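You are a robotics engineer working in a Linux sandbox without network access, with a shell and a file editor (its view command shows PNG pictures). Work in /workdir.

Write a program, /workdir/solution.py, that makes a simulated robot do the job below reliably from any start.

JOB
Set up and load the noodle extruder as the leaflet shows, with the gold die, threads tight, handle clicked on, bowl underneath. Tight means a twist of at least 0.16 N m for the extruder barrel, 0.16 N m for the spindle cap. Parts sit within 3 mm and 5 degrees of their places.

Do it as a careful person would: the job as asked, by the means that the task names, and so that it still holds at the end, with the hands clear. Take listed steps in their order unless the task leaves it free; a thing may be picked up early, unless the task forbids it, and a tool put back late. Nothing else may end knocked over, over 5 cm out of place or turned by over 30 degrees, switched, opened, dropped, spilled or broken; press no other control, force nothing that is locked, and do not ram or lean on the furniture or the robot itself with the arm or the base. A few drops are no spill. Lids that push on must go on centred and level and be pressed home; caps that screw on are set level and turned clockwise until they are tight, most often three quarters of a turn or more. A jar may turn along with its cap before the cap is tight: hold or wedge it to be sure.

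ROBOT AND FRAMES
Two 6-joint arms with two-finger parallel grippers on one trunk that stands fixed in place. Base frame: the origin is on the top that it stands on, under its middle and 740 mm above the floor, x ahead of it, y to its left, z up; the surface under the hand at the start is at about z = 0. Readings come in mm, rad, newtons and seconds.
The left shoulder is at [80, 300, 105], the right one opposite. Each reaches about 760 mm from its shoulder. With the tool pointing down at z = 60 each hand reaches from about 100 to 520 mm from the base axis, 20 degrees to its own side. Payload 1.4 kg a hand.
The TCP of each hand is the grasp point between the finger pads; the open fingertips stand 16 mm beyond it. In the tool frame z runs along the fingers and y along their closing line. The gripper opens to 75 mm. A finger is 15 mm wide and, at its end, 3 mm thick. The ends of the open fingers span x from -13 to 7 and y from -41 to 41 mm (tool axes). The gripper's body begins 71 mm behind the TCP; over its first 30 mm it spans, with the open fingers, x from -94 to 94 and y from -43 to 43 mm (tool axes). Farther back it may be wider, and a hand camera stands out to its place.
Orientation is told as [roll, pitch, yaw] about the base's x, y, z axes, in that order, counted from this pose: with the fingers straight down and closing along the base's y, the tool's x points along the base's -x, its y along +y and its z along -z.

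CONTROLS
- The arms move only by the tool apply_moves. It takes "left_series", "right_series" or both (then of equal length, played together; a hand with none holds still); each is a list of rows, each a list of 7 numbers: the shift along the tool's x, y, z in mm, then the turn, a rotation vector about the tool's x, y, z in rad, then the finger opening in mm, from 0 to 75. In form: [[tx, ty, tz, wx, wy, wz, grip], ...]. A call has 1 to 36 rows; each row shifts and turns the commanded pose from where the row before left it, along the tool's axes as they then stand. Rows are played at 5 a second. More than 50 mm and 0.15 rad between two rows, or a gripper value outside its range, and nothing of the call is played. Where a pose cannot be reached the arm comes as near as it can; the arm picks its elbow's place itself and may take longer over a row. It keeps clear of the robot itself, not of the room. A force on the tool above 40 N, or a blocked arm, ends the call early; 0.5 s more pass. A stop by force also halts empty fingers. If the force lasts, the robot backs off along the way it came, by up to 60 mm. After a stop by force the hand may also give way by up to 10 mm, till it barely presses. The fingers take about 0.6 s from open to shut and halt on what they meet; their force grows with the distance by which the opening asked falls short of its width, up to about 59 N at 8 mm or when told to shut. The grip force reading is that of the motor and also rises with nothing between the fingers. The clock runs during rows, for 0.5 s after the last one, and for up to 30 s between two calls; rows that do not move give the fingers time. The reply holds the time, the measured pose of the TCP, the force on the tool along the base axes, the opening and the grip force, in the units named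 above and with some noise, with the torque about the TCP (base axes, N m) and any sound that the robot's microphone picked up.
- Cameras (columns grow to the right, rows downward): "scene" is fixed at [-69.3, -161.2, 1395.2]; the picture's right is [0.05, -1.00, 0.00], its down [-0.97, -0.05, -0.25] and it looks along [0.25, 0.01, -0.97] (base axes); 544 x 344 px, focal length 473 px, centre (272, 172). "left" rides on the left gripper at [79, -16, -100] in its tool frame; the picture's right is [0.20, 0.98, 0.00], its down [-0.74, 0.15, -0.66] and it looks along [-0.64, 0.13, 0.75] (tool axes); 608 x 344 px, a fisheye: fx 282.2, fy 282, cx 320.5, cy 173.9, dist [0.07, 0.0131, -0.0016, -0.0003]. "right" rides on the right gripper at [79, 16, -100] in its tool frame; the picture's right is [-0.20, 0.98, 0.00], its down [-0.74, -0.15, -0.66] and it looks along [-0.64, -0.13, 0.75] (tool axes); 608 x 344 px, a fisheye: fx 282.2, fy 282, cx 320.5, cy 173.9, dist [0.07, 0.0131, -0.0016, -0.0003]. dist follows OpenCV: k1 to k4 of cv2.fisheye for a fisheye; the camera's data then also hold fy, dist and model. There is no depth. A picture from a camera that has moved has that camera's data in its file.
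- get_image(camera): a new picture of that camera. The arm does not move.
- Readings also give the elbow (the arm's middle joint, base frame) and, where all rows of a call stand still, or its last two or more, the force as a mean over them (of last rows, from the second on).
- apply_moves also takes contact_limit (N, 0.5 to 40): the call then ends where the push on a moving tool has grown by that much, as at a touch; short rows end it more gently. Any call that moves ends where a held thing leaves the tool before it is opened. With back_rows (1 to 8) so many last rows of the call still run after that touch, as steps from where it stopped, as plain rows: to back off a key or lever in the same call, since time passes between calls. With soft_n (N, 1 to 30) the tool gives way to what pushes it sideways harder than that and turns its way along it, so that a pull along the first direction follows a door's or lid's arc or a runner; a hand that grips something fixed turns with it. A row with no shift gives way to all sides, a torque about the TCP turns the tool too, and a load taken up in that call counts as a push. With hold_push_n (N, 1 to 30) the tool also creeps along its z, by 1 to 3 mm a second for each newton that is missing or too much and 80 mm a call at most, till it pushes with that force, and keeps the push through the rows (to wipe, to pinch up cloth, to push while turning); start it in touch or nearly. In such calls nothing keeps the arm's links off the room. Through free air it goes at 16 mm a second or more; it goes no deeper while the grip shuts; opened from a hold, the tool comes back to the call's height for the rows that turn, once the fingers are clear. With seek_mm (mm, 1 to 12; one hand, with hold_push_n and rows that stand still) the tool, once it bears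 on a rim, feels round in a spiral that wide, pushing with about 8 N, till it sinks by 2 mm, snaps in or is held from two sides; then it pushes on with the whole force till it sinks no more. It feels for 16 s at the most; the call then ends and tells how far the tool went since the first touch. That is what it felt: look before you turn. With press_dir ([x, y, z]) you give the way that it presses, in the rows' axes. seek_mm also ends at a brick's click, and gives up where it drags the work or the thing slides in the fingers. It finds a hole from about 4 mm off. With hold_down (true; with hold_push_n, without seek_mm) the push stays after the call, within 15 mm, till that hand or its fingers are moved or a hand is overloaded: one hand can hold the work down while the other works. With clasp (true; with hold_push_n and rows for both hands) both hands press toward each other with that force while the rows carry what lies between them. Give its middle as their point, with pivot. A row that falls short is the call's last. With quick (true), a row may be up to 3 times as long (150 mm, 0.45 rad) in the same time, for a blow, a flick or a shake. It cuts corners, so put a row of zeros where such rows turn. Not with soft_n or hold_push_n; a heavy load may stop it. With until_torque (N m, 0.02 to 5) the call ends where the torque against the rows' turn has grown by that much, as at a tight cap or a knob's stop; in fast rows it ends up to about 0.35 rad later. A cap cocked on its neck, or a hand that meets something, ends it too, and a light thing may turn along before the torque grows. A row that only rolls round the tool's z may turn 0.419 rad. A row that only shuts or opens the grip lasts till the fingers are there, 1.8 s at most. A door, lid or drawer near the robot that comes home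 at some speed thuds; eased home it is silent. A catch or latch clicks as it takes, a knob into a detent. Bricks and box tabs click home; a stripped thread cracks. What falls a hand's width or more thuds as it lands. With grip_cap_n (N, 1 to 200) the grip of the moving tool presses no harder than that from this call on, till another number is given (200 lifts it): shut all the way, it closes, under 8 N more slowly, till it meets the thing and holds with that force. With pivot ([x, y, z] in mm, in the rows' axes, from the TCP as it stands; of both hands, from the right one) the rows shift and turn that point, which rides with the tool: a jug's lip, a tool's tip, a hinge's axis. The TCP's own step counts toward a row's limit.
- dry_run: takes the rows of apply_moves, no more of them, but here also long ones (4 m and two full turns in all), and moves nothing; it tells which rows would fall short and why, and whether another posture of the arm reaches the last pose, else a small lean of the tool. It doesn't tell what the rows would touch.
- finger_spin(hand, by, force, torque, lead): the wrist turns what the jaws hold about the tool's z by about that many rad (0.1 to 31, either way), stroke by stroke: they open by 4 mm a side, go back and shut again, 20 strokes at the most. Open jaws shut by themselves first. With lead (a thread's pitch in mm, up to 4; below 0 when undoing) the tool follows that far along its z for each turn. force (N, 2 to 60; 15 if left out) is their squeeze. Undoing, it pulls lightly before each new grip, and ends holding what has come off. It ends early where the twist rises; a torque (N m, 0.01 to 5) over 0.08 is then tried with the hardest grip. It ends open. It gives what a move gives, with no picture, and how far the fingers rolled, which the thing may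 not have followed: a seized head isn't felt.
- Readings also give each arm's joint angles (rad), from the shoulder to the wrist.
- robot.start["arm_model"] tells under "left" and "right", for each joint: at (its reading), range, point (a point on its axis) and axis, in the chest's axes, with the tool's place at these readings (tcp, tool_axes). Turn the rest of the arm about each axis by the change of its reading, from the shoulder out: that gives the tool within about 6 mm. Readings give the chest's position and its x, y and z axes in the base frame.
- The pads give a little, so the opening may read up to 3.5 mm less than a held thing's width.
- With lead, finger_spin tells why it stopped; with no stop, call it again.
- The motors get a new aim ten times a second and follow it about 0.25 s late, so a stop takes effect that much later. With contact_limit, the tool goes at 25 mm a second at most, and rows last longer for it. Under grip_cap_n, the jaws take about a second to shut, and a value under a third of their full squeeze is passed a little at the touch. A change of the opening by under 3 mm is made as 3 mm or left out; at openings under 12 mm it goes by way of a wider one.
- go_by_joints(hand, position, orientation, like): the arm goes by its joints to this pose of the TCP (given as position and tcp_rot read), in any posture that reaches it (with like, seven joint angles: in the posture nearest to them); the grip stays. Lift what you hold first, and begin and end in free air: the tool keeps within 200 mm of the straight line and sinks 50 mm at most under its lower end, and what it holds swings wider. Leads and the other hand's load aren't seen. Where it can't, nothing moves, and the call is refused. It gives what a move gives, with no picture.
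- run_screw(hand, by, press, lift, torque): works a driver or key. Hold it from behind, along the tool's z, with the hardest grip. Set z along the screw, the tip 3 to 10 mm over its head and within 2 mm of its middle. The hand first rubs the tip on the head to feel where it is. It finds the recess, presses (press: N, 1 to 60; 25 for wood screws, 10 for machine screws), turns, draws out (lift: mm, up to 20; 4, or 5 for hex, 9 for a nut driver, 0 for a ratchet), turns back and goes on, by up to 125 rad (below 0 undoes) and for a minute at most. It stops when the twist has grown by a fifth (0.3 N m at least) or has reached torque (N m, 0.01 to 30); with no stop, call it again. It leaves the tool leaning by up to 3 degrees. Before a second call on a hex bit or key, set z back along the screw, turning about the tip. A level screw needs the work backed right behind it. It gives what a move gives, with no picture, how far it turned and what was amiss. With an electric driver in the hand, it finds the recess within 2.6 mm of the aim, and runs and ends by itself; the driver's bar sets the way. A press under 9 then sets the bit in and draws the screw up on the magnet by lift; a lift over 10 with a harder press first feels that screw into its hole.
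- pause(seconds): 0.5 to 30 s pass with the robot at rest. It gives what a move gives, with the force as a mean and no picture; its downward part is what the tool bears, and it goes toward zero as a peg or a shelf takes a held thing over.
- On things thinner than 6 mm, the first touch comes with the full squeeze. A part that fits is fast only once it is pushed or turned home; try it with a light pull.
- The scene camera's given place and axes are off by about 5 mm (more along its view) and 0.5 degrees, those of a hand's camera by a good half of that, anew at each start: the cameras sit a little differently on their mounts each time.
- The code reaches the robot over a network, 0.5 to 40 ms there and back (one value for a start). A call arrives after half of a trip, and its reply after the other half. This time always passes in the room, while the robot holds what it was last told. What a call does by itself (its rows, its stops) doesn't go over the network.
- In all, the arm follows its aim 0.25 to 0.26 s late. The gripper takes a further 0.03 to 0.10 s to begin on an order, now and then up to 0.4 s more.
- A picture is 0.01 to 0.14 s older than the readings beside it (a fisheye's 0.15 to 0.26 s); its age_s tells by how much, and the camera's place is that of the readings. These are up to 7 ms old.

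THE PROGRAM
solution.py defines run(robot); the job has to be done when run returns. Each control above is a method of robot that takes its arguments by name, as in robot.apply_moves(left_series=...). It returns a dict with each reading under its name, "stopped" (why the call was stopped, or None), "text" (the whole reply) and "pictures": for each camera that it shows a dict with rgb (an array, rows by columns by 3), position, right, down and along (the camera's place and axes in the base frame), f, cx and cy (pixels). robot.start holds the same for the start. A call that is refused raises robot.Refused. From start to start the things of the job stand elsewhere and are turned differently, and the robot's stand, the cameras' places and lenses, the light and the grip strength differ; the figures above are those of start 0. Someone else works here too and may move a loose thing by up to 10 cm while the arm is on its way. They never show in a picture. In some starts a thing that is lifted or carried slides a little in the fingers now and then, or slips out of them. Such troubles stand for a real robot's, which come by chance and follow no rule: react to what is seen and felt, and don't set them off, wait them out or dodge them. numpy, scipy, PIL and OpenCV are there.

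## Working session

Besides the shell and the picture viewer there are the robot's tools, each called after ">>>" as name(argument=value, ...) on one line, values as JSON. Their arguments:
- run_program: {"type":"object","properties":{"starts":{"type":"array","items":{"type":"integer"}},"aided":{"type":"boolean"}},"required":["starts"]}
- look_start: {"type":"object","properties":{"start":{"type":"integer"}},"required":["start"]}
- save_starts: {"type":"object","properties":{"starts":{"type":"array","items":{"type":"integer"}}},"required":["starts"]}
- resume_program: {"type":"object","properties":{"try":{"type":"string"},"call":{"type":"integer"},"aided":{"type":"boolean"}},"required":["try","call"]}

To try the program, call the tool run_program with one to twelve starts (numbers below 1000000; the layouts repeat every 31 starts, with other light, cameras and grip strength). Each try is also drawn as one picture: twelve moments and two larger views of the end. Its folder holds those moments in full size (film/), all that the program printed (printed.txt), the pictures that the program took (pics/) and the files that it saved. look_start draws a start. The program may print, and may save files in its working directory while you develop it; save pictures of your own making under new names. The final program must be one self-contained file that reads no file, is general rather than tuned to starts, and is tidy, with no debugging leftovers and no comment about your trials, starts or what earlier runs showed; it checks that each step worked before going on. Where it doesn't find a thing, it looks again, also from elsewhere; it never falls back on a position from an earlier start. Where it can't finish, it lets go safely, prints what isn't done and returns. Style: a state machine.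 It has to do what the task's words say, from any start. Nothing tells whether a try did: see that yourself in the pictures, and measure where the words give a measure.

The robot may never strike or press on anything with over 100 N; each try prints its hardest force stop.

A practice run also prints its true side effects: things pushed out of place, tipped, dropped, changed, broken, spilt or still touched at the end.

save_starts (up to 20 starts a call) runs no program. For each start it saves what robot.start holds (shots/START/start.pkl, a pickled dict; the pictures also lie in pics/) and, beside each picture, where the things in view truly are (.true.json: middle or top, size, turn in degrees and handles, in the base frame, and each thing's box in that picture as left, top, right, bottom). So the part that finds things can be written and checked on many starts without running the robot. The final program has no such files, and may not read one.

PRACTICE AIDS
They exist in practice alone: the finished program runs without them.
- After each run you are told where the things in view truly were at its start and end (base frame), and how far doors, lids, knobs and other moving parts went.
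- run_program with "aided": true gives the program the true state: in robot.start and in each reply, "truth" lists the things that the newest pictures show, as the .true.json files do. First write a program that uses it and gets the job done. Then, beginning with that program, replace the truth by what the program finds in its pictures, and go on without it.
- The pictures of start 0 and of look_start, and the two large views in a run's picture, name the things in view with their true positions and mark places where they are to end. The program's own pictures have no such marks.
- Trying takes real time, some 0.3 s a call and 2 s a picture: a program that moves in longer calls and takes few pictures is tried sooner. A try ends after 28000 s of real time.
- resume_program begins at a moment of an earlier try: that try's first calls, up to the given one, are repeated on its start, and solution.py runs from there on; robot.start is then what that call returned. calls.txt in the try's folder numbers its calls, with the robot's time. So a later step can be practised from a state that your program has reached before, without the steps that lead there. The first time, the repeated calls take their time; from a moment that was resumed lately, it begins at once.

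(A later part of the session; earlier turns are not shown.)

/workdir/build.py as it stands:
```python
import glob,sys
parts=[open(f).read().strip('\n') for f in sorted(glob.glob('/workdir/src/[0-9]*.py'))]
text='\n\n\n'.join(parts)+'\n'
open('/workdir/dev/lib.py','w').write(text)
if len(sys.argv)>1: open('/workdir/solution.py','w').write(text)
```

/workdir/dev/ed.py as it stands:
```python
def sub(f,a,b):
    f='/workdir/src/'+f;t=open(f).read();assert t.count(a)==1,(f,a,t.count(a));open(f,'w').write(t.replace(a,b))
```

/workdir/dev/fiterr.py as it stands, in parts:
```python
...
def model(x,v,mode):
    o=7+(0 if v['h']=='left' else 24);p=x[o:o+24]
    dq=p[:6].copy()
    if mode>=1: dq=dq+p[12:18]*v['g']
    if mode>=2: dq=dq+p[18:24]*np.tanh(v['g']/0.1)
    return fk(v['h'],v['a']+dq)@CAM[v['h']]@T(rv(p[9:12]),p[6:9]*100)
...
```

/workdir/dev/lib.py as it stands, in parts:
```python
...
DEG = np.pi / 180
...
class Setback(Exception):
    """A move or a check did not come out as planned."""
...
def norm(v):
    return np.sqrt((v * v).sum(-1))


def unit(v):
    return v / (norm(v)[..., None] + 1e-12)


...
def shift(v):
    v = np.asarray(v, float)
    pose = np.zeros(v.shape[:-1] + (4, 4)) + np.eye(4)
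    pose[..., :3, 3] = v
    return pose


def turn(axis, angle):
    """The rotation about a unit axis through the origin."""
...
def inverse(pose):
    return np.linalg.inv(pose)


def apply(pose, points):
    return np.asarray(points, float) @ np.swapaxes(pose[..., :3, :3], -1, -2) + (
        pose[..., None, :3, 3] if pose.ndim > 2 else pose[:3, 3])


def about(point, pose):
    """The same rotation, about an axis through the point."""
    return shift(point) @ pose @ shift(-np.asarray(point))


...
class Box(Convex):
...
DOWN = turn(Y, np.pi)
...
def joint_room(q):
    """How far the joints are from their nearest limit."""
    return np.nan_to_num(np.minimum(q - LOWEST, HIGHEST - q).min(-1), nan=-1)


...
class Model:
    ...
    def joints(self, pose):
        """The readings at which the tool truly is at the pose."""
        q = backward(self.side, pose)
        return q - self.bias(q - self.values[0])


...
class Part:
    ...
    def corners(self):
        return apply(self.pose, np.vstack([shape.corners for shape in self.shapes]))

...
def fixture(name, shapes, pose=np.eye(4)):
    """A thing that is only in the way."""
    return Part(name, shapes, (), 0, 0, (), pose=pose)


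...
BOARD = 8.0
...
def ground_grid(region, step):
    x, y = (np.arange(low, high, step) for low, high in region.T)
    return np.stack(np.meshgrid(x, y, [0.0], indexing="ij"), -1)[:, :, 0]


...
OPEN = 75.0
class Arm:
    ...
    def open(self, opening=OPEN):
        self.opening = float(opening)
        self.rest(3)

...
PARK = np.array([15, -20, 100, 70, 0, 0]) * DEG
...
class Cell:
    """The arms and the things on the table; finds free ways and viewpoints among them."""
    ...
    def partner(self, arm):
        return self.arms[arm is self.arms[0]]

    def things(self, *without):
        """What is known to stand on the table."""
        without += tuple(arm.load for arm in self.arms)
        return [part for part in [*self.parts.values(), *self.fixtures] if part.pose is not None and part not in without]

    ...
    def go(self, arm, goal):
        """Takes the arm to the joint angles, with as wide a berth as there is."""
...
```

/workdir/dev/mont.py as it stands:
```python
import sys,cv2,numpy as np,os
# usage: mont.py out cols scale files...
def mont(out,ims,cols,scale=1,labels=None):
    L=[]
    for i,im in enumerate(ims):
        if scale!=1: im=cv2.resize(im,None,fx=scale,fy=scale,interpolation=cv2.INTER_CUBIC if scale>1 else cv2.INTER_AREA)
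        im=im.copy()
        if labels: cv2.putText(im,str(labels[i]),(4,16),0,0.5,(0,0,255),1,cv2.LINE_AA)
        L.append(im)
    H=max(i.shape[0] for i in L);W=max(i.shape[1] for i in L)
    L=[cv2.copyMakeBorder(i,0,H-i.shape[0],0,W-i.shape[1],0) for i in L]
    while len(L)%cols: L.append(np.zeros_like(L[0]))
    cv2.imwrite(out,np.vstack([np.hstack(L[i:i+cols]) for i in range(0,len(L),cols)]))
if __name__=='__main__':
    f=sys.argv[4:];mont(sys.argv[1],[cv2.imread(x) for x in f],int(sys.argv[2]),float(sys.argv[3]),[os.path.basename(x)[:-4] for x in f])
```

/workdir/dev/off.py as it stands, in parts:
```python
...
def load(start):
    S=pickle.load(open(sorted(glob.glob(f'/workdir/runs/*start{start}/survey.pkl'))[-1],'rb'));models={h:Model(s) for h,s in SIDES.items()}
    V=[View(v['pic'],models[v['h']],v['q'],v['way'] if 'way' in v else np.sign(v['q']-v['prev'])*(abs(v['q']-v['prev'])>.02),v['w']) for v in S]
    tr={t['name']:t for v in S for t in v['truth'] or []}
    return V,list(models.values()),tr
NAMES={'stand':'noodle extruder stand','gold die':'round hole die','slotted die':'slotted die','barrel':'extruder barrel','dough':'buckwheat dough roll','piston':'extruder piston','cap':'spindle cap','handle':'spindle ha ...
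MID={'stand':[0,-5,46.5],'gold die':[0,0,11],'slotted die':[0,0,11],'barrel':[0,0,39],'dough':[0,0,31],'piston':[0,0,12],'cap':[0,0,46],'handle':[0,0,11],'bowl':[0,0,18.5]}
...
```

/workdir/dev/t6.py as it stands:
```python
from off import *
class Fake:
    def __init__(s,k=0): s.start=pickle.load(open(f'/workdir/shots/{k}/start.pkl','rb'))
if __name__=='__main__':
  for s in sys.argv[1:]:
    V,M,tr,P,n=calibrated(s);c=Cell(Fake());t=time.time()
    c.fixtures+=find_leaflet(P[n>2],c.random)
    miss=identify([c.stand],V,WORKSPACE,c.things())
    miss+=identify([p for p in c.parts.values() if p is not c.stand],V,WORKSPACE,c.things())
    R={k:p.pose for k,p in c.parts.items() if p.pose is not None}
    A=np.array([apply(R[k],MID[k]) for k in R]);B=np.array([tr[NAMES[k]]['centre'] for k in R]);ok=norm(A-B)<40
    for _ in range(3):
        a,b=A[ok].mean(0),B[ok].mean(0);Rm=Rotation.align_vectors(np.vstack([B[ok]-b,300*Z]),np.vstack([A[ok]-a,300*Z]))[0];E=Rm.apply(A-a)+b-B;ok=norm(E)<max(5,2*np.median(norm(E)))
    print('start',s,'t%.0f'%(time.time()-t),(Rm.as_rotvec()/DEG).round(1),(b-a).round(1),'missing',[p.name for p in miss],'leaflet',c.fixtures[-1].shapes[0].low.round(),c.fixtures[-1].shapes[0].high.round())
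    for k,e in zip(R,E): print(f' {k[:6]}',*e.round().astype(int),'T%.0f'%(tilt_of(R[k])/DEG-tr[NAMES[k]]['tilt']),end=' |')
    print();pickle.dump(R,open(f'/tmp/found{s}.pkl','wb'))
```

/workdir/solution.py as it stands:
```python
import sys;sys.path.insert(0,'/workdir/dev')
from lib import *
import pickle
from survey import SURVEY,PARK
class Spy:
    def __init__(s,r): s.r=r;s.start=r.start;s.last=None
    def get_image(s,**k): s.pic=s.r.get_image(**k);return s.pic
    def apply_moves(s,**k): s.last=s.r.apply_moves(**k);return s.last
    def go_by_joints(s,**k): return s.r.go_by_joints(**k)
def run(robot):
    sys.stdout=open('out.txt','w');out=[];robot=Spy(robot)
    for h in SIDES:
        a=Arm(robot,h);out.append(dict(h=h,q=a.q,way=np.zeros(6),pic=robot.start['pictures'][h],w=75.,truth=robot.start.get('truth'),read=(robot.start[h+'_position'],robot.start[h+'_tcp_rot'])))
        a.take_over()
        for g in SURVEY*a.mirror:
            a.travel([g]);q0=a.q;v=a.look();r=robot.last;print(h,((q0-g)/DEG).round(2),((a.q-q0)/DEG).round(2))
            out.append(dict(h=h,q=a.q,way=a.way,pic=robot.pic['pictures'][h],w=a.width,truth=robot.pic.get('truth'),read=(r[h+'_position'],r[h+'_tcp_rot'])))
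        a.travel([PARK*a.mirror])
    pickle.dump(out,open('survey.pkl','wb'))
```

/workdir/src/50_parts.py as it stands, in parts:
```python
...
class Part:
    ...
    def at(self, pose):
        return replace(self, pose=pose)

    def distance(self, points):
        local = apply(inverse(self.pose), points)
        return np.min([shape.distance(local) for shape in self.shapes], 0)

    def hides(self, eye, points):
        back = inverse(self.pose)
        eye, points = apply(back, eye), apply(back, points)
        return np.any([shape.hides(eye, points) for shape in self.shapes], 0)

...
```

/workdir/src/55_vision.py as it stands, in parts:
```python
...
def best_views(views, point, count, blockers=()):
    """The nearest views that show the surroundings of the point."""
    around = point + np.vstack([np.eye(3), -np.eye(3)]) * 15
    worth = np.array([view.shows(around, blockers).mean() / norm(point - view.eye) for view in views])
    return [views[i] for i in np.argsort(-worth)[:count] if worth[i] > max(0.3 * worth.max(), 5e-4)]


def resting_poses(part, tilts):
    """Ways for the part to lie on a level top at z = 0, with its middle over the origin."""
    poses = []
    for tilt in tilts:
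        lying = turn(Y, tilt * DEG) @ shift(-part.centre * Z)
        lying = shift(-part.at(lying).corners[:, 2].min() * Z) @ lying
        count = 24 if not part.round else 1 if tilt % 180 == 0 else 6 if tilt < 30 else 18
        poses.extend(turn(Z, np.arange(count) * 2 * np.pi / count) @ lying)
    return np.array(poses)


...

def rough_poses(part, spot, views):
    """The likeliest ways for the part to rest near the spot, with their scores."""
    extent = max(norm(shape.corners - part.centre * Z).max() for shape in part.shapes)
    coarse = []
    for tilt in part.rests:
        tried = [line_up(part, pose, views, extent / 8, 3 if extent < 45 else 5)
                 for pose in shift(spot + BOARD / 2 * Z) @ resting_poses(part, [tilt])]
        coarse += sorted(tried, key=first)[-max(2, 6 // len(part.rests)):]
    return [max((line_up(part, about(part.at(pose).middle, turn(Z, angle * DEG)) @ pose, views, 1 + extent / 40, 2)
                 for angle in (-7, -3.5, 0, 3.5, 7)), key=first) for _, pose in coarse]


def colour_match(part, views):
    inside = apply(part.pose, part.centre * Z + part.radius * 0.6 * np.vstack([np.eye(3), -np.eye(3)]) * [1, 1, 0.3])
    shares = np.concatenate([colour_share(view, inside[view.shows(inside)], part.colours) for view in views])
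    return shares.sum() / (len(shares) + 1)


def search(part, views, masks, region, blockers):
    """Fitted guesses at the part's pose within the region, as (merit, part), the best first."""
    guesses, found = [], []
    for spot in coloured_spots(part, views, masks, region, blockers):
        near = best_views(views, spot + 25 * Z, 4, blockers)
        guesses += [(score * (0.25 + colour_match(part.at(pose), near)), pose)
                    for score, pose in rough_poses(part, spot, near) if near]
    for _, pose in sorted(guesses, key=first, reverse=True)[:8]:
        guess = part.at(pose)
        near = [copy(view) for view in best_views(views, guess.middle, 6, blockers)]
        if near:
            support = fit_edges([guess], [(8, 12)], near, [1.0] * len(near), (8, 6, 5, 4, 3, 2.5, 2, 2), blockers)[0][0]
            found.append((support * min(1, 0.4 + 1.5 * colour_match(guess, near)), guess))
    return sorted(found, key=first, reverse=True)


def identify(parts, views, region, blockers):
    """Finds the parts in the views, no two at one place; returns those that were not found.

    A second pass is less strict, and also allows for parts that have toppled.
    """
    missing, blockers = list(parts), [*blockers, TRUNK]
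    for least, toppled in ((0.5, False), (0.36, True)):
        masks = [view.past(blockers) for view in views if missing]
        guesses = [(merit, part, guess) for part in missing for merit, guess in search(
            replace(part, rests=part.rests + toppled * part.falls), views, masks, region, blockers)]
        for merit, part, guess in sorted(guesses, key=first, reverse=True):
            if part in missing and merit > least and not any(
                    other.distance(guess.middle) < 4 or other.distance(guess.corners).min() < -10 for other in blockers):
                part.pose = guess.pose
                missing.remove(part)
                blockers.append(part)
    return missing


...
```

View /workdir/view/a.png

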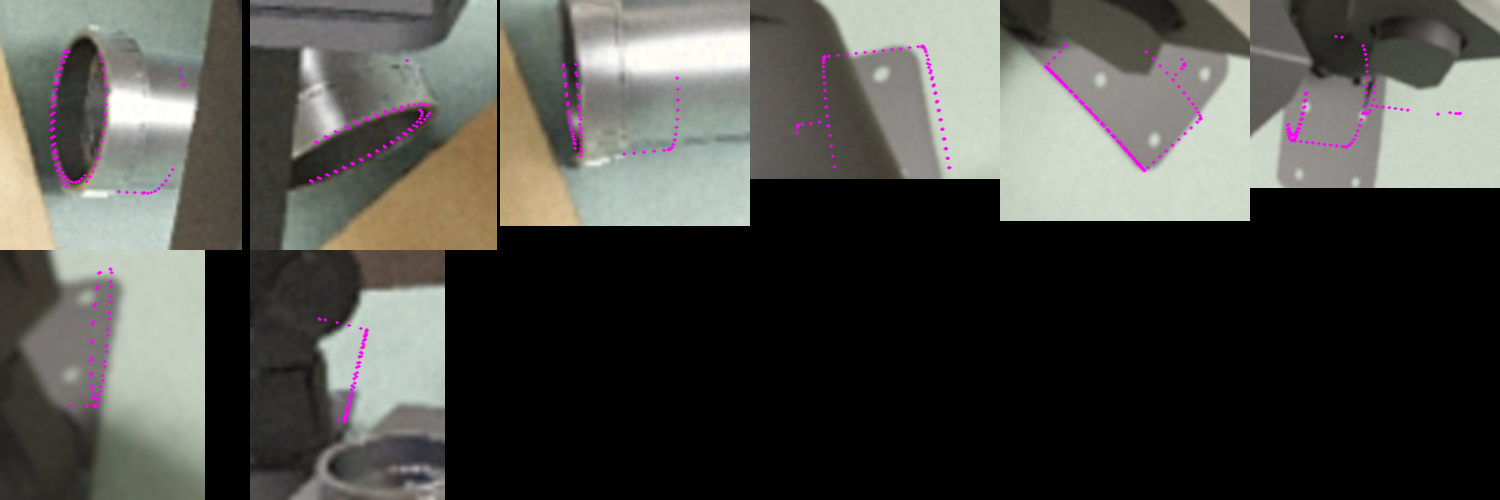

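```bash
cd /workdir; python3 - <<'EOF'
import sys;sys.path.insert(0,'dev')
from ed import sub
sub('55_vision.py','def resting_poses(part, tilts):','def resting_poses(part, tilts, headings=18):')
sub('55_vision.py','count = 24 if not part.round else 1 if tilt % 180 == 0 else 6 if tilt < 30 else 18','count = headings + 6 if not part.round else 1 if tilt % 180 == 0 else 6 if tilt < 30 else headings')
sub('55_vision.py','def rough_poses(part, spot, views):','def rough_poses(part, spot, views, breadth):')
sub('55_vision.py','resting_poses(part, [tilt])]','resting_poses(part, [tilt], 9 + 9 * breadth)]')
sub('55_vision.py','[-max(2, 6 // len(part.rests)):]','[-breadth * max(2, 6 // len(part.rests)):]')
sub('55_vision.py','def search(part, views, masks, region, blockers):','def search(part, views, masks, region, blockers, breadth):')
sub('55_vision.py','''        near = best_views(views, spot + 25 * Z, 4, blockers)
        guesses += [(score * (0.25 + colour_match(part.at(pose), near)), pose)
                    for score, pose in rough_poses(part, spot, near) if near]
    for _, pose in sorted(guesses, key=first, reverse=True)[:8]:
        guess = part.at(pose)
''','''        near = best_views(views, spot + 25 * Z, 3 + breadth, blockers)
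        guesses += [(score * (0.25 + colour_match(part.at(pose), near)), part.at(pose))
                    for score, pose in rough_poses(part, spot, near, breadth)
                    if near and not any(map(part.at(pose).overlaps, blockers))]
    for _, guess in sorted(guesses, key=first, reverse=True)[:8 * breadth]:
''')
sub('55_vision.py','''    for least, toppled in ((0.5, False), (0.36, True)):''','''    for least, breadth in ((0.52, 1), (0.4, 3)):''')
sub('55_vision.py','''            replace(part, rests=part.rests + toppled * part.falls), views, masks, region, blockers)]''','''            replace(part, rests=part.rests + (breadth > 1) * part.falls), views, masks, region, blockers, breadth)]''')
sub('55_vision.py','''not any(
                    other.distance(guess.middle) < 4 or other.distance(guess.corners).min() < -10 for other in blockers):
''','''not any(map(guess.overlaps, blockers)):
''')
sub('55_vision.py','A second pass is less strict, and','A second pass is broader and less strict, and')
sub('50_parts.py','''    def hides(self, eye, points):''','''    def overlaps(self, other):
        return (other.distance(self.middle) < 0.6 * self.radius or other.distance(self.corners).min() < -12
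                or other.round and norm(self.middle - other.middle) < 0.8 * (self.radius + other.radius))

    def hides(self, eye, points):''')
EOF
python3 build.py;(python3 dev/t6.py 33 37 38 39 40 > /tmp/a.txt &  python3 dev/t6.py 41 42 43 44 45 > /tmp/b.txt; wait); cat /tmp/a.txt /tmp/b.txt | sed 's/leaflet.*//' | sed 's/ stand.*piston/piston/'
```

```text
start 33 t29 [ 0.  -0.   2.9] [-14.9  16.8   2.3] missing [] 
piston -1 1 1 T-0 | cap 0 -2 0 T-0 |
start 37 t29 [-0.3 -0.2  0.3] [ 8.3 -2.8  2. ] missing [] 
piston 0 1 2 T-1 | cap 0 -1 1 T-1 |
start 38 t47 [-0.3 -0.4 -3.8] [ -0.6 -15.6   2.1] missing [] 
piston 0 1 1 T1 | cap 0 0 -2 T-2 |
start 39 t28 [ 0.  -0.3  1. ] [8.5 4.2 2.2] missing [] 
piston 0 0 2 T-1 | cap 1 0 0 T0 |
start 40 t58 [ 0.  -0.8  0. ] [8.  0.  3.5] missing [] 
piston 0 -1 3 T2 | cap 1 1 -1 T-0 |
start 41 t28 [ 0.  -0.6  0.1] [-1.3 -3.   5.2] missing [] 
piston 0 -1 1 T1 | cap 0 1 -1 T-1 |
start 42 t70 [ 0.2 -0.3  0.8] [-16.7   3.7   4.4] missing [] 
piston 0 1 0 T0 | cap -1 -1 -1 T-1 |
start 43 t29 [-0.1 -0.5 -0.4] [1.9 0.1 3.1] missing [] 
piston 0 0 3 T1 | cap 0 0 -1 T0 |
start 44 t29 [ 0.  -0.3  1.1] [4.1 4.2 4.2] missing [] 
piston -1 0 3 T-0 | cap -1 0 0 T-0 |
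start 45 t32 [-0.  -0.2  0.7] [8.7 3.2 1.8] missing [] 
piston 0 0 2 T1 | cap 0 0 2 T0 |
```

```bash
cd /workdir; cat > src/75_steps.py <<'EOF'
# ------------------------------------------------- the steps and their grasps

class State(Enum):
    SURVEY, FIND, PICK, SET_DOWN, CARRY, SEAT, SCREW, PRESS, CHECK, RECOVER, FINISH, END = (auto() for _ in range(12))


SPINS = turn(Z, np.arange(0, 360, 10) * DEG)


def grips(heights, leans, depth, rolls=(0, 180), swings=(0,), out=0):
    """Tool poses in a part's frame; the pads meet it `depth` beyond the TCP and `out` from its axis."""
    return np.array([shift([-out, 0, height]) @ turn(Y, -lean * DEG) @ DOWN @ turn(Z, roll * DEG)
                     @ turn(Y, swing * DEG) @ shift(-depth * Z)
                     for height, lean, roll, swing in itertools.product(heights, leans, rolls, swings)])


def backed_off(tools, distance):
    """The tool poses drawn back and up."""
    return shift(distance * unit(Z - tools[..., :3, 2])) @ tools


@dataclass
class Step:
    """How one part is held and put on. Heights are those of its foot over the stand's."""
    name: str
    holds: np.ndarray
    width: float          # between the fingers that hold it
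    force: float          # of the grip
    entry: float          # height at which it meets the assembly,
    release: float        # at which it is let go,
    seat: float           # and at which it is home
    lays: tuple = (0,)    # tilts at which it may be set down
    opening: float = OPEN
    parting: float = OPEN  # the opening that lets go of it
    twins: np.ndarray = field(default_factory=SPINS.copy)  # turns that leave its shape as it is
    fastening: State = State.CHECK
    turning: np.ndarray = None  # grips for screwing it
    sideways: bool = False

    def way_in(self, stand, tools):
        """Tool poses that lead from free air to just over the entry, given those at the release."""
        over = self.entry - self.release + 7
        if not self.sideways:
            return [shift(height * Z) @ tools for height in (over + 28, over)]
        side = np.sign((tools[..., :3, 3:] - stand[:3, 3:])[..., 0] @ stand[:3, 1])[..., None] * stand[:3, 1]
        return [shift(out * side + (over + up) * Z) @ tools for out, up in ((105, 35), (105, 3), (50, 3), (0, 0))]


def make_steps():
    both_ends = np.vstack([SPINS, about(31 * Z, DOWN) @ SPINS])
    return [
        Step("gold die", grips([16], [12, 22, 35, 65], 10), 43.6, 25, 93, 86, 81.3, opening=70, parting=54),
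        Step("barrel", grips([44, 58], [35, 50, 65, 80, 90], 3), 49.2, 30, 93, 87, 81.3, (0, 95),
             fastening=State.SCREW, turning=grips([58], [22, 30, 42], 4, [0])),
        Step("dough", grips([51], [20, 32, 45, 60, 75], 6), 37.5, 4, 159.3, 122, 84, (0, 90), parting=55, twins=both_ends),
        Step("piston", grips([19], [12, 25, 35, 45, 65], 10), 14.8, 20, 159.3, 149, 146, opening=50, parting=24),
        Step("cap", grips([15], [45, 60, 72, 85], 3), 56.8, 30, 159.3, 153, 147, (0, 90),
             fastening=State.SCREW, turning=grips([15], [42, 52], 3, [0])),
        Step("handle", grips([13], [25, 35, 45, 55], 8), 23, 55, 239, 229.5, 227.5, opening=55, parting=50,
             twins=SPINS[::18], fastening=State.PRESS),
        Step("bowl", grips([30], [32], 8, (90, -90), (-40, -20, 0, 20, 40), 45), 3.6, 40, 15, 15, 15,
             opening=32, parting=16, sideways=True)]


class Planner:
    """Chooses arms and grasps by the room that they leave."""

    def __init__(self, cell):
        self.cell, self.spots = cell, np.zeros((0, 3))

    def effort(self, arm, tools, opening, without=None, floor=BOARD):
        """The cost of taking the tool through the poses along axis 0; infinite where it cannot go."""
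        q = np.moveaxis(arm.model.joints(np.array(tools)), 0, -2)
        room = joint_room(q).min(-1) / DEG - 2.5
        cost, able = np.full(room.shape, np.inf), room > 0
        if able.any():
            parked = [PARK * self.cell.partner(arm).mirror]
            gaps = self.cell.gaps(arm, q[able].reshape(-1, 6), opening, False, without, parked)
            gaps = gaps.reshape(able.sum(), -1, 3).min(1) + [3 - floor, 0.5, 0]
            slack = np.c_[room[able] / 6, gaps / [3, 3, 5]]
            cost[able] = np.where((slack > 0).all(1), (1 / slack.clip(1e-6)).sum(1), np.inf)
        return cost

    def on_table(self, step, arm, pose, holds, twins):
        """Costs and tool poses, by hold and twin, of taking the part from the pose or leaving it there."""
        part, tools = self.cell.parts[step.name], pose @ twins @ holds[:, None]
        lowest = part.at(pose).corners[:, 2].min() - self.cell.table
        floor = np.clip(BOARD, lowest, lowest + BOARD) if lowest < 2 * BOARD else BOARD
        return self.effort(arm, [backed_off(tools, d) for d in (0, 25, 65)], step.opening, part, floor), tools

    def on_stand(self, step, arm, holds):
        """Costs and tool poses, by hold and spin, of putting the part on the assembly."""
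        stand = self.cell.stand.pose
        tools = stand @ shift(step.release * Z) @ SPINS @ holds[:, None]
        poses = step.way_in(stand, tools) + [tools, backed_off(tools, 45)]
        cost = self.effort(arm, poses, step.parting, self.cell.parts[step.name])
        return cost + 1.5 * (len(step.twins) == 2) * np.abs(SPINS[:, 0, 0]), tools

    def lay_poses(self, step):
        """Ways for the part to rest on free and bare places of the table."""
        part = self.cell.parts[step.name]
        room = np.min([thing.distance(self.spots + 20 * Z) for thing in self.cell.things(part)], 0)
        free, chosen = self.spots[room > 70], []
        for spot in free[np.argsort(-np.minimum(room[room > 70], 110) + 0.3 * norm(free - [290, 0, 0]))]:
            if len(chosen) < 7 and all(norm(spot - other) > 80 for other in chosen):
                chosen.append(spot)
        return [shift(spot + self.cell.table * Z) @ pose for spot in chosen for pose in resting_poses(part, step.lays, 8)]

    def by_arm(self, step, pose=None):
        """The least cost for each arm and hold at a pose on the table, or else on the assembly."""
        return np.array([(self.on_stand(step, arm, step.holds) if pose is None else
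                          self.on_table(step, arm, pose, step.holds, step.twins))[0].min(1) for arm in self.cell.arms])

    def pick(self, step):
        """The arm, the tool pose to take the part at, and whether it has to be set down on the way."""
        pose = self.cell.parts[step.name].pose
        here, home = self.by_arm(step, pose), self.by_arm(step)
        total, relayed = here + home, False
        if total.min() > 12:
            stops = [self.by_arm(step, lay) for lay in self.lay_poses(step)]
            detour = np.min([here + stop + (stop + home).min() for stop in stops] + [here + np.inf], 0)
            if detour.min() + 4 < total.min():
                total, relayed = detour, True
        if np.isinf(total.min()):
            raise Setback(f"no grasp takes the {step.name} to its place")
        index, hold = np.unravel_index(total.argmin(), total.shape)
        cost, tools = self.on_table(step, self.cell.arms[index], pose, step.holds[[hold]], step.twins)
        twin = cost[0].argmin()
        self.cell.parts[step.name].pose = pose @ step.twins[twin]
        return self.cell.arms[index], tools[0, twin], relayed

    def set_down(self, step, arm):
        """The tool pose at which to leave the held part, so that it can best be taken on from there."""
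        home, options = self.by_arm(step), []
        for lay in self.lay_poses(step):
            cost, tools = self.on_table(step, arm, lay, inverse(arm.hold)[None], step.twins)
            if np.isfinite(cost.min()):
                options.append((cost.min() + min((self.by_arm(step, lay) + home).min(), 500), tools[0, cost.argmin()]))
        if not options:
            raise Setback(f"no room to set the {step.name} down")
        return min(options, key=first)[1]

    def stroke(self, step):
        """The arm, the grip and the falling angles of the longest stroke that screws the part on."""
        angles, options = np.arange(360, -360, -5) * DEG, []
        for arm, grip in itertools.product(self.cell.arms, step.turning):
            tools = self.cell.stand.pose @ shift(step.release * Z) @ turn(Z, angles) @ grip
            cost = self.effort(arm, [tools, shift(-6 * Z) @ tools, backed_off(tools, 40)], OPEN)
            for run, in ndimage.find_objects(ndimage.label(cost < 9)[0]):
                options.append((min(len(angles[run]), 30) - cost[run].mean(), arm, grip, angles[run][:30]))
        if not options or len(max(options, key=first)[3]) < 7:
            raise Setback(f"no room to turn the {step.name}")
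        return max(options, key=first)[1:]
EOF
python3 build.py; cat > dev/t19.py <<'EOF'
from off import *
from t6 import Fake
rng=np.random.default_rng(int(sys.argv[1]))
def cell_of(k):
    tr={t['name']:t for f in glob.glob(f'/workdir/shots/{k}/pics/*.true.json') for t in (lambda j:j if isinstance(j,list) else j['things'])(json.load(open(f)))}
    c=Cell(Fake(k))
    for name,p in c.parts.items():
        if NAMES[name] not in tr: continue
        t=tr[NAMES[name]];hd=t['yaw']*DEG if not p.round else rng.uniform(0,6.3)
        R=turn(Z,hd)@turn(Y,t['tilt']*DEG);p.pose=shift(t['centre'])@R@shift(-np.array(MID[name],float))
    t=tr['noodle extruder leaflet'];L=shift(np.array(t['centre'])*[1,1,0])@turn(Z,t['yaw']*DEG)@shift(-96*Y)@turn(X,60*DEG)
    c.fixtures=[fixture('leaflet',[Box([-225,-50,-60],[225,320,2])],L)];return c,tr
if __name__=='__main__':
  for k in sys.argv[2:]:
    c,tr=cell_of(k);P=Planner(c);g=ground_grid(np.array([[130,-330],[450,600]]),20).reshape(-1,3)
    ok=np.ones(len(g),bool)
    for b in('extruder parts board','dough board'):
        if b in tr: t=tr[b];ok&=Box([-165,-65,-9],[165,65,9]).distance(apply(inverse(shift(t['centre'])@turn(Z,t['yaw']*DEG)),g))>50
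    P.spots=g[ok];out=[];t0=time.time()
    for st in make_steps():
        p=c.parts[st.name]
        if p.pose is not None:
            here,home=P.by_arm(st,p.pose),P.by_arm(st);tot=here+home;i=np.unravel_index(tot.argmin(),tot.shape)
            try: arm,tool,rel=P.pick(st);s=f'{st.name[:4]} {arm.name[0]}{i[1]} {tot.min():.1f}'+(' RELAY' if rel else '')
            except Setback as e: s=f'{st.name[:4]} FAIL({here.min():.1f},{home.min():.1f})'
        else: s=st.name[:4]+' ?'
        c.stand.shapes.append(p.at(shift(st.seat*Z)@turn(Z,np.pi/2)));p.pose=None
        if st.turning is not None:
            try: a,gr,an=P.stroke(st);s+=f' s{a.name[0]}{len(an)*5}'
            except Setback: s+=' NOSTROKE'
        out.append(s)
    print(k,c.stand.pose[:2,3].round(),'%.0fs'%(time.time()-t0),' | '.join(out),flush=True)
EOF
(python3 dev/t19.py 0 $(seq 0 15) > /tmp/a.txt 2>&1 &  python3 dev/t19.py 1 $(seq 16 30) > /tmp/b.txt 2>&1; wait); cat /tmp/a.txt /tmp/b.txt
```

```text
0 [305. -34.] 2s gold l2 2.5 | barr l18 1.6 sr140 | doug l4 1.2 | pist r4 1.2 | cap l6 1.2 sr135 | hand r2 2.9 | bowl r5 1.7
1 [281. 152.] 2s gold l0 2.2 | barr l6 1.6 sl140 | doug l4 1.2 | pist l6 1.4 | cap l4 3.4 sl125 | hand l4 1.7 | bowl FAIL(0.4,inf)
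2 [298.  13.] 2s gold l4 2.0 | barr l5 1.4 sl140 | doug l6 1.2 | pist r6 1.3 | cap l6 1.7 sl135 | hand r2 5.1 | bowl r5 3.0
3 [295.   5.] 2s gold l3 2.8 | barr l14 1.2 sr140 | doug r4 1.2 | pist r6 1.2 | cap l6 1.5 sl135 | hand r2 3.5 | bowl r5 6.1
4 [261. -61.] 4s gold l4 1.9 | barr l13 1.2 sr140 | doug r4 1.2 | pist r4 1.3 | cap FAIL(inf,0.4) sl130 | hand r2 3.0 | bowl FAIL(0.5,inf)
5 [267. 203.] 2s gold l2 2.0 | barr l4 1.6 sl125 | doug r8 2.1 | pist l6 1.2 | cap l2 1.2 sl115 | hand l4 1.4 | bowl r0 1.9
6 [283.  47.] 6s gold l2 2.0 | barr FAIL(inf,0.2) sl140 | doug r4 1.2 | pist l6 1.5 | cap l4 3.9 sr130 | hand l4 1.8 | bowl r0 2.2
7 [324.  10.] 4s gold l2 1.9 | barr l16 2.2 sl140 | doug r4 1.2 | pist r4 1.2 | cap FAIL(inf,0.4) sr135 | hand r2 5.2 | bowl r6 1.7
8 [295. 105.] 2s gold l4 2.6 | barr l8 3.4 sl145 | doug l4 1.2 | pist r6 1.1 | cap l6 2.7 sl130 | hand l4 1.7 | bowl l2 3.7
9 [263.   1.] 2s gold l2 2.4 | barr l16 4.7 sr145 | doug r4 1.2 | pist l6 1.4 | cap l6 1.5 sr135 | hand r2 4.9 | bowl FAIL(0.5,inf)
10 [302. 210.] 2s gold l6 2.1 | barr l4 1.8 sl140 | doug r8 2.3 | pist l6 1.2 | cap l3 1.3 sl120 | hand l4 1.7 | bowl r5 2.4
11 [212.  72.] 2s gold l2 2.6 | barr l14 1.0 sl140 | doug r8 2.2 | pist l6 1.2 | cap r5 2.0 sr135 | hand l4 2.8 | bowl r0 2.6
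12 [257.  29.] 4s gold l2 1.9 | barr l8 2.1 sl145 | doug r4 1.2 | pist r6 1.6 | cap FAIL(inf,0.4) sl135 | hand r2 6.8 | bowl FAIL(0.5,inf)
13 [299. -92.] 6s gold r4 2.6 | barr FAIL(inf,0.3) sr140 | doug r4 1.2 | pist r6 1.3 | cap r6 1.6 sl130 | hand r4 1.6 | bowl r8 2.0
14 [279.  44.] 2s gold l0 2.5 | barr l4 1.2 sl140 | doug r4 1.2 | pist l4 1.1 | cap l6 2.2 sr135 | hand l4 2.3 | bowl r0 inf RELAY
15 [267.   3.] 6s gold l2 1.9 | barr FAIL(inf,0.3) sr140 | doug r4 1.2 | pist r4 1.3 | cap l6 1.6 sr130 | hand r2 4.6 | bowl r0 inf RELAY
16 [305. 184.] 6s gold l2 2.1 | barr FAIL(inf,0.3) sl140 | doug r6 2.1 | pist l6 1.3 | cap l4 1.2 sl125 | hand l4 1.6 | bowl FAIL(0.4,inf)
17 [295. 205.] 2s gold l2 1.9 | barr r5 2.1 sl140 | doug l4 1.2 | pist l6 1.5 | cap l4 1.4 sl120 | hand l4 1.4 | bowl FAIL(0.4,inf)
18 [274.  20.] 3s gold l2 2.1 | barr l3 1.3 sl140 | doug r4 1.2 | pist r8 1.2 | cap r1 1.5 sl135 | hand FAIL(1.1,0.8) | bowl FAIL(0.7,inf)
19 [319. 212.] 4s gold l0 2.4 | barr l6 2.3 sl140 | doug l4 1.2 | pist l4 1.8 | cap FAIL(inf,0.5) sl125 | hand l4 1.3 | bowl FAIL(0.4,inf)
20 [281. 171.] 2s gold l0 2.5 | barr l16 1.9 sl135 | doug l4 1.3 | pist l6 1.3 | cap l5 3.2 sl120 | hand l4 1.6 | bowl FAIL(0.4,inf)
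21 [269. 103.] 2s gold l2 2.5 | barr l5 2.6 sl140 | doug r4 1.1 | pist l6 1.4 | cap l4 1.2 sr130 | hand l4 2.1 | bowl r0 inf RELAY
22 [ 298. -115.] 2s gold l2 2.9 | barr r15 1.2 sr140 | doug r4 1.2 | pist r4 1.5 | cap l6 1.0 sr130 | hand r4 1.8 | bowl r8 3.2
23 [282. 208.] 1s gold l2 2.1 | barr l16 2.3 sl130 | doug l7 3.1 | pist l4 1.8 | cap l6 2.3 sl120 | hand l4 2.2 | bowl r5 1.8
24 [320. 195.] 2s gold l2 2.1 | barr l4 1.3 sl145 | doug l4 1.2 | pist l4 2.4 | cap l3 1.4 sl125 | hand l4 1.6 | bowl r5 1.8
25 [280.  71.] 2s gold l2 2.1 | barr l4 1.3 sl140 | doug r4 1.4 | pist r6 1.3 | cap l4 2.5 sr130 | hand l4 2.0 | bowl FAIL(0.6,inf)
26 [330. 222.] 2s gold l2 2.0 | barr l16 1.7 sl140 | doug l4 1.2 | pist l6 1.3 | cap l3 1.1 sl130 | hand l4 1.4 | bowl r5 2.6
27 [266. 109.] 6s gold l2 2.2 | barr FAIL(inf,0.3) sl140 | doug r4 1.2 | pist l6 1.1 | cap l4 1.3 sr130 | hand l4 2.3 | bowl l5 3.3
28 [329. 105.] 2s gold l2 2.0 | barr l16 1.4 sl140 | doug r8 1.9 | pist r6 1.1 | cap l5 1.7 sl130 | hand l4 1.4 | bowl l3 2.0
29 [270. 209.] 2s gold l2 2.0 | barr l6 11.8 sl130 | doug l4 1.4 | pist l6 1.3 | cap l3 3.6 sl110 | hand l4 2.2 | bowl FAIL(0.4,inf)
30 [230. -49.] 2s gold l2 2.5 | barr l3 1.4 sl140 | doug l4 1.4 | pist r4 1.3 | cap l6 1.3 sl135 | hand r2 3.3 | bowl FAIL(0.4,inf)
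```

```bash
cd /workdir; ls; ls src dev; wc -l src/*; cat build.py; cat src/00_head.py src/10_geometry.py src/20_shapes.py
```

```text
build.py
dev
pics
runs
shots
solution.py
src
start0
view
dev:
W0.pkl
__pycache__
cal.py
cal2.py
choose.py
dims.py
ed.py
ex.py
f1.py
f2.py
f3.py
fiterr.py
kin.py
lib.py
m1.pkl
m2.py
m3.py
meas.py
mont.py
mot.py
off.py
pl.py
sfm.py
sfm0.pkl
sfm0b.pkl
show.py
sid.py
sid2.py
survey.py
survey2.py
t1.py
t10.py
t11.py
t12.py
t13.py
t14.py
t15.py
t16.py
t17.py
t18.py
t19.py
t2.py
t3.py
t4.py
t5.py
t6.py
t7.py
t8.py
t9.py
vis.py
x0.pkl

src:
00_head.py
10_geometry.py
20_shapes.py
30_kinematics.py
40_calibration.py
50_parts.py
55_vision.py
60_arm.py
70_cell.py
75_steps.py
   31 src/00_head.py
   80 src/10_geometry.py
   93 src/20_shapes.py
  103 src/30_kinematics.py
  263 src/40_calibration.py
   86 src/50_parts.py
  230 src/55_vision.py
  137 src/60_arm.py
  113 src/70_cell.py
  153 src/75_steps.py
 1289 total
import glob,sys
parts=[open(f).read().strip('\n') for f in sorted(glob.glob('/workdir/src/[0-9]*.py'))]
text='\n\n\n'.join(parts)+'\n'
open('/workdir/dev/lib.py','w').write(text)
if len(sys.argv)>1: open('/workdir/solution.py','w').write(text)
"""Sets up and loads the noodle extruder in the order of its leaflet.

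The hand cameras survey the table, which also calibrates the arms. Parts are
found and measured by fitting edge models to the pictures. A state machine then
takes each part through finding, picking, placing, fastening and checking.

Lengths are in mm, angles in rad, forces in N. A pose is a 4 x 4 matrix; most
functions also take whole stacks of them.
"""
import itertools
from copy import copy
from dataclasses import dataclass, field, replace
from enum import Enum, auto
from functools import cached_property
from operator import itemgetter

import cv2
import numpy as np
from scipy import ndimage, sparse
from scipy.sparse.csgraph import connected_components, dijkstra
from scipy.spatial import ConvexHull
from scipy.spatial.distance import cdist
from scipy.spatial.transform import Rotation

DEG = np.pi / 180
X, Y, Z = np.eye(3)
first = itemgetter(0)


class Setback(Exception):
    """A move or a check did not come out as planned."""
# ------------------------------------------------------------------ geometry

def norm(v):
    return np.sqrt((v * v).sum(-1))


def unit(v):
    return v / (norm(v)[..., None] + 1e-12)


def skew(v):
    s = np.zeros(v.shape + (3,))
    s[..., 2, 1], s[..., 0, 2], s[..., 1, 0] = v[..., 0], v[..., 1], v[..., 2]
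    return s - np.swapaxes(s, -1, -2)


def shift(v):
    v = np.asarray(v, float)
    pose = np.zeros(v.shape[:-1] + (4, 4)) + np.eye(4)
    pose[..., :3, 3] = v
    return pose


def turn(axis, angle):
    """The rotation about a unit axis through the origin."""
    angle, k = np.asarray(angle, float)[..., None, None], skew(axis)
    matrix = np.sin(angle) * k + (1 - np.cos(angle)) * (k @ k)
    pose = np.zeros(matrix.shape[:-2] + (4, 4)) + np.eye(4)
    pose[..., :3, :3] += matrix
    return pose


def spin(vector):
    return turn(unit(vector), norm(vector))


def rotvec(pose):
    return Rotation.from_matrix(pose[..., :3, :3]).as_rotvec()


def inverse(pose):
    return np.linalg.inv(pose)


def apply(pose, points):
    return np.asarray(points, float) @ np.swapaxes(pose[..., :3, :3], -1, -2) + (
        pose[..., None, :3, 3] if pose.ndim > 2 else pose[:3, 3])


def about(point, pose):
    """The same rotation, about an axis through the point."""
    return shift(point) @ pose @ shift(-np.asarray(point))


def between(a, b):
    """The shortest rotation that takes direction a to direction b."""
    axis = np.cross(a, b)
    return turn(unit(axis) if norm(axis) > 1e-9 else X, np.arctan2(norm(axis), a @ b))


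def line(a, b, step):
    """Poses along the straight way from a to b, without a."""
    twist, way = rotvec(inverse(a) @ b), b[:3, 3] - a[:3, 3]
    count = int(np.ceil(max(norm(way), 300 * norm(twist), 1e-3) / step))
    t = np.arange(1, count + 1)[:, None] / count
    return shift(t * way) @ a @ spin(t * twist)


def tilt_of(pose):
    return np.arccos(np.clip(pose[..., 2, 2], -1, 1))


def heading_of(vector):
    return np.arctan2(vector[..., 1], vector[..., 0])


def segment_distance(points, a, b):
    way = b - a
    t = np.clip(((points - a) * way).sum(-1) / (way * way).sum(-1), 0, 1)
    return norm(points - a - t[..., None] * way)
# -------------------------------------------------------------------- shapes

class Lathe:
    """A solid of revolution about z, from its profile of (radius, height)."""

    def __init__(self, profile, rims=(), at=(0, 0, 0), outline=True):
        self.profile, self.at = np.array(profile, float), np.array(at, float)
        self.rims, self.outline = rims, outline
        self.corners = apply(turn(Z, np.arange(16) * np.pi / 8), self.profile @ [X, Z]).reshape(-1, 3) + self.at

    def edges(self, eye, step):
        """Points and directions along the rims and the outline seen from eye."""
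        eye, points, along = eye - self.at, [np.zeros((0, 3))], [np.zeros((0, 3))]
        for r, z in self.profile[list(self.rims)]:
            a = np.linspace(0, 2 * np.pi, max(10, int(6.28 * r / step)), endpoint=False)
            points.append(np.c_[r * np.cos(a), r * np.sin(a), z + 0 * a])
            along.append(np.c_[-np.sin(a), np.cos(a), 0 * a])
        for (r0, z0), (r1, z1) in zip(self.profile, self.profile[1:]):
            if z1 <= z0 or not self.outline:
                continue
            cosine = (r0 - (r1 - r0) * (z0 - eye[2]) / (z1 - z0)) / (norm(eye[:2]) + 1e-9)
            count = int(np.hypot(r1 - r0, z1 - z0) / step + 0.5)
            if abs(cosine) >= 1 or not count:
                continue
            t = (np.arange(count)[:, None] + 0.5) / count
            for a in heading_of(eye) + np.arccos(cosine) * np.array([1, -1]):
                radial = np.array([np.cos(a), np.sin(a), 0])
                way = (r1 - r0) * radial + (z1 - z0) * Z
                points.append(r0 * radial + z0 * Z + t * way)
                along.append(np.tile(unit(way), (count, 1)))
        return np.vstack(points) + self.at, np.vstack(along)

    def hides(self, eye, points):
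        """Which of the points this solid hides from the eye."""
        d, e = points - eye, eye - self.at
        (r0, z0), (r1, z1) = self.profile[:-1].T[..., None], self.profile[1:].T[..., None]
        far, flat = 1 - 1.5 / norm(d), z0 == z1
        with np.errstate(all="ignore"):
            t = (z0 - e[2]) / d[:, 2]
            r = np.hypot(e[0] + t * d[:, 0], e[1] + t * d[:, 1])
            hit = flat & (t > 0) & (t < far) & ((r - r0) * (r - r1) < 0)
            slope = (r1 - r0) / (z1 - z0)
            r = r0 + slope * (e[2] - z0)
            a = d[:, 0] ** 2 + d[:, 1] ** 2 - (slope * d[:, 2]) ** 2
            b = d[:, :2] @ e[:2] - r * slope * d[:, 2]
            root = np.sqrt(b * b - a * (e[:2] @ e[:2] - r * r))
            for t in ((-b - root) / a, (root - b) / a):
                z = e[2] + t * d[:, 2]
                hit |= (t > 0) & (t < far - 0.02) & ((z - z0) * (z - z1) < 0)
        return hit.any(0)

    def distance(self, points):
        """Signed distance to the cylinder or tube around the solid."""
        p, (r, z) = points - self.at, self.profile.T
        out = np.hypot(p[..., 0], p[..., 1])
        out = np.maximum(out - r.max(), r.min() - out) if r.min() else out - r.max()
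        up = np.abs(p[..., 2] - (z.max() + z.min()) / 2) - np.ptp(z) / 2
        return np.hypot(np.maximum(out, 0), np.maximum(up, 0)) + np.minimum(np.maximum(out, up), 0)


class Convex:
    """The convex hull of some points, grown by a margin."""

    def __init__(self, corners, margin=0.0):
        self.corners = np.array(corners, float)
        self.planes = np.unique(ConvexHull(self.corners).equations.round(6), axis=0)
        self.planes[:, 3] -= margin

    def hides(self, eye, points):
        rate = (points - eye) @ self.planes[:, :3].T + 1e-12
        t = -(self.planes[:, :3] @ eye + self.planes[:, 3]) / rate
        enter = np.where(rate < 0, t, 0).max(1)
        return np.maximum(enter, 0) < np.where(rate > 0, t, 1).min(1).clip(max=1)


class Box(Convex):
    def __init__(self, low, high, drawn=True):
        super().__init__(list(itertools.product(*zip(low, high))), -0.1)
        self.low, self.high, self.drawn = np.array(low, float), np.array(high, float), drawn

    def edges(self, eye, step):
        points, along = [np.zeros((0, 3))], [np.zeros((0, 3))]
        for axis, size in enumerate(self.high - self.low):
            if self.drawn and size > 30:
                run = np.arange(step / 2, size, step)[:, None] * np.eye(3)[axis]
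                starts = self.corners[self.corners[:, axis] == self.low[axis]]
                points.append((starts[:, None] + run).reshape(-1, 3))
                along.append(np.tile(np.eye(3)[axis], (len(points[-1]), 1)))
        return np.vstack(points), np.vstack(along)

    def distance(self, points):
        out = np.abs(points - (self.low + self.high) / 2) - (self.high - self.low) / 2
        return norm(np.maximum(out, 0)) + np.minimum(out.max(-1), 0)
```

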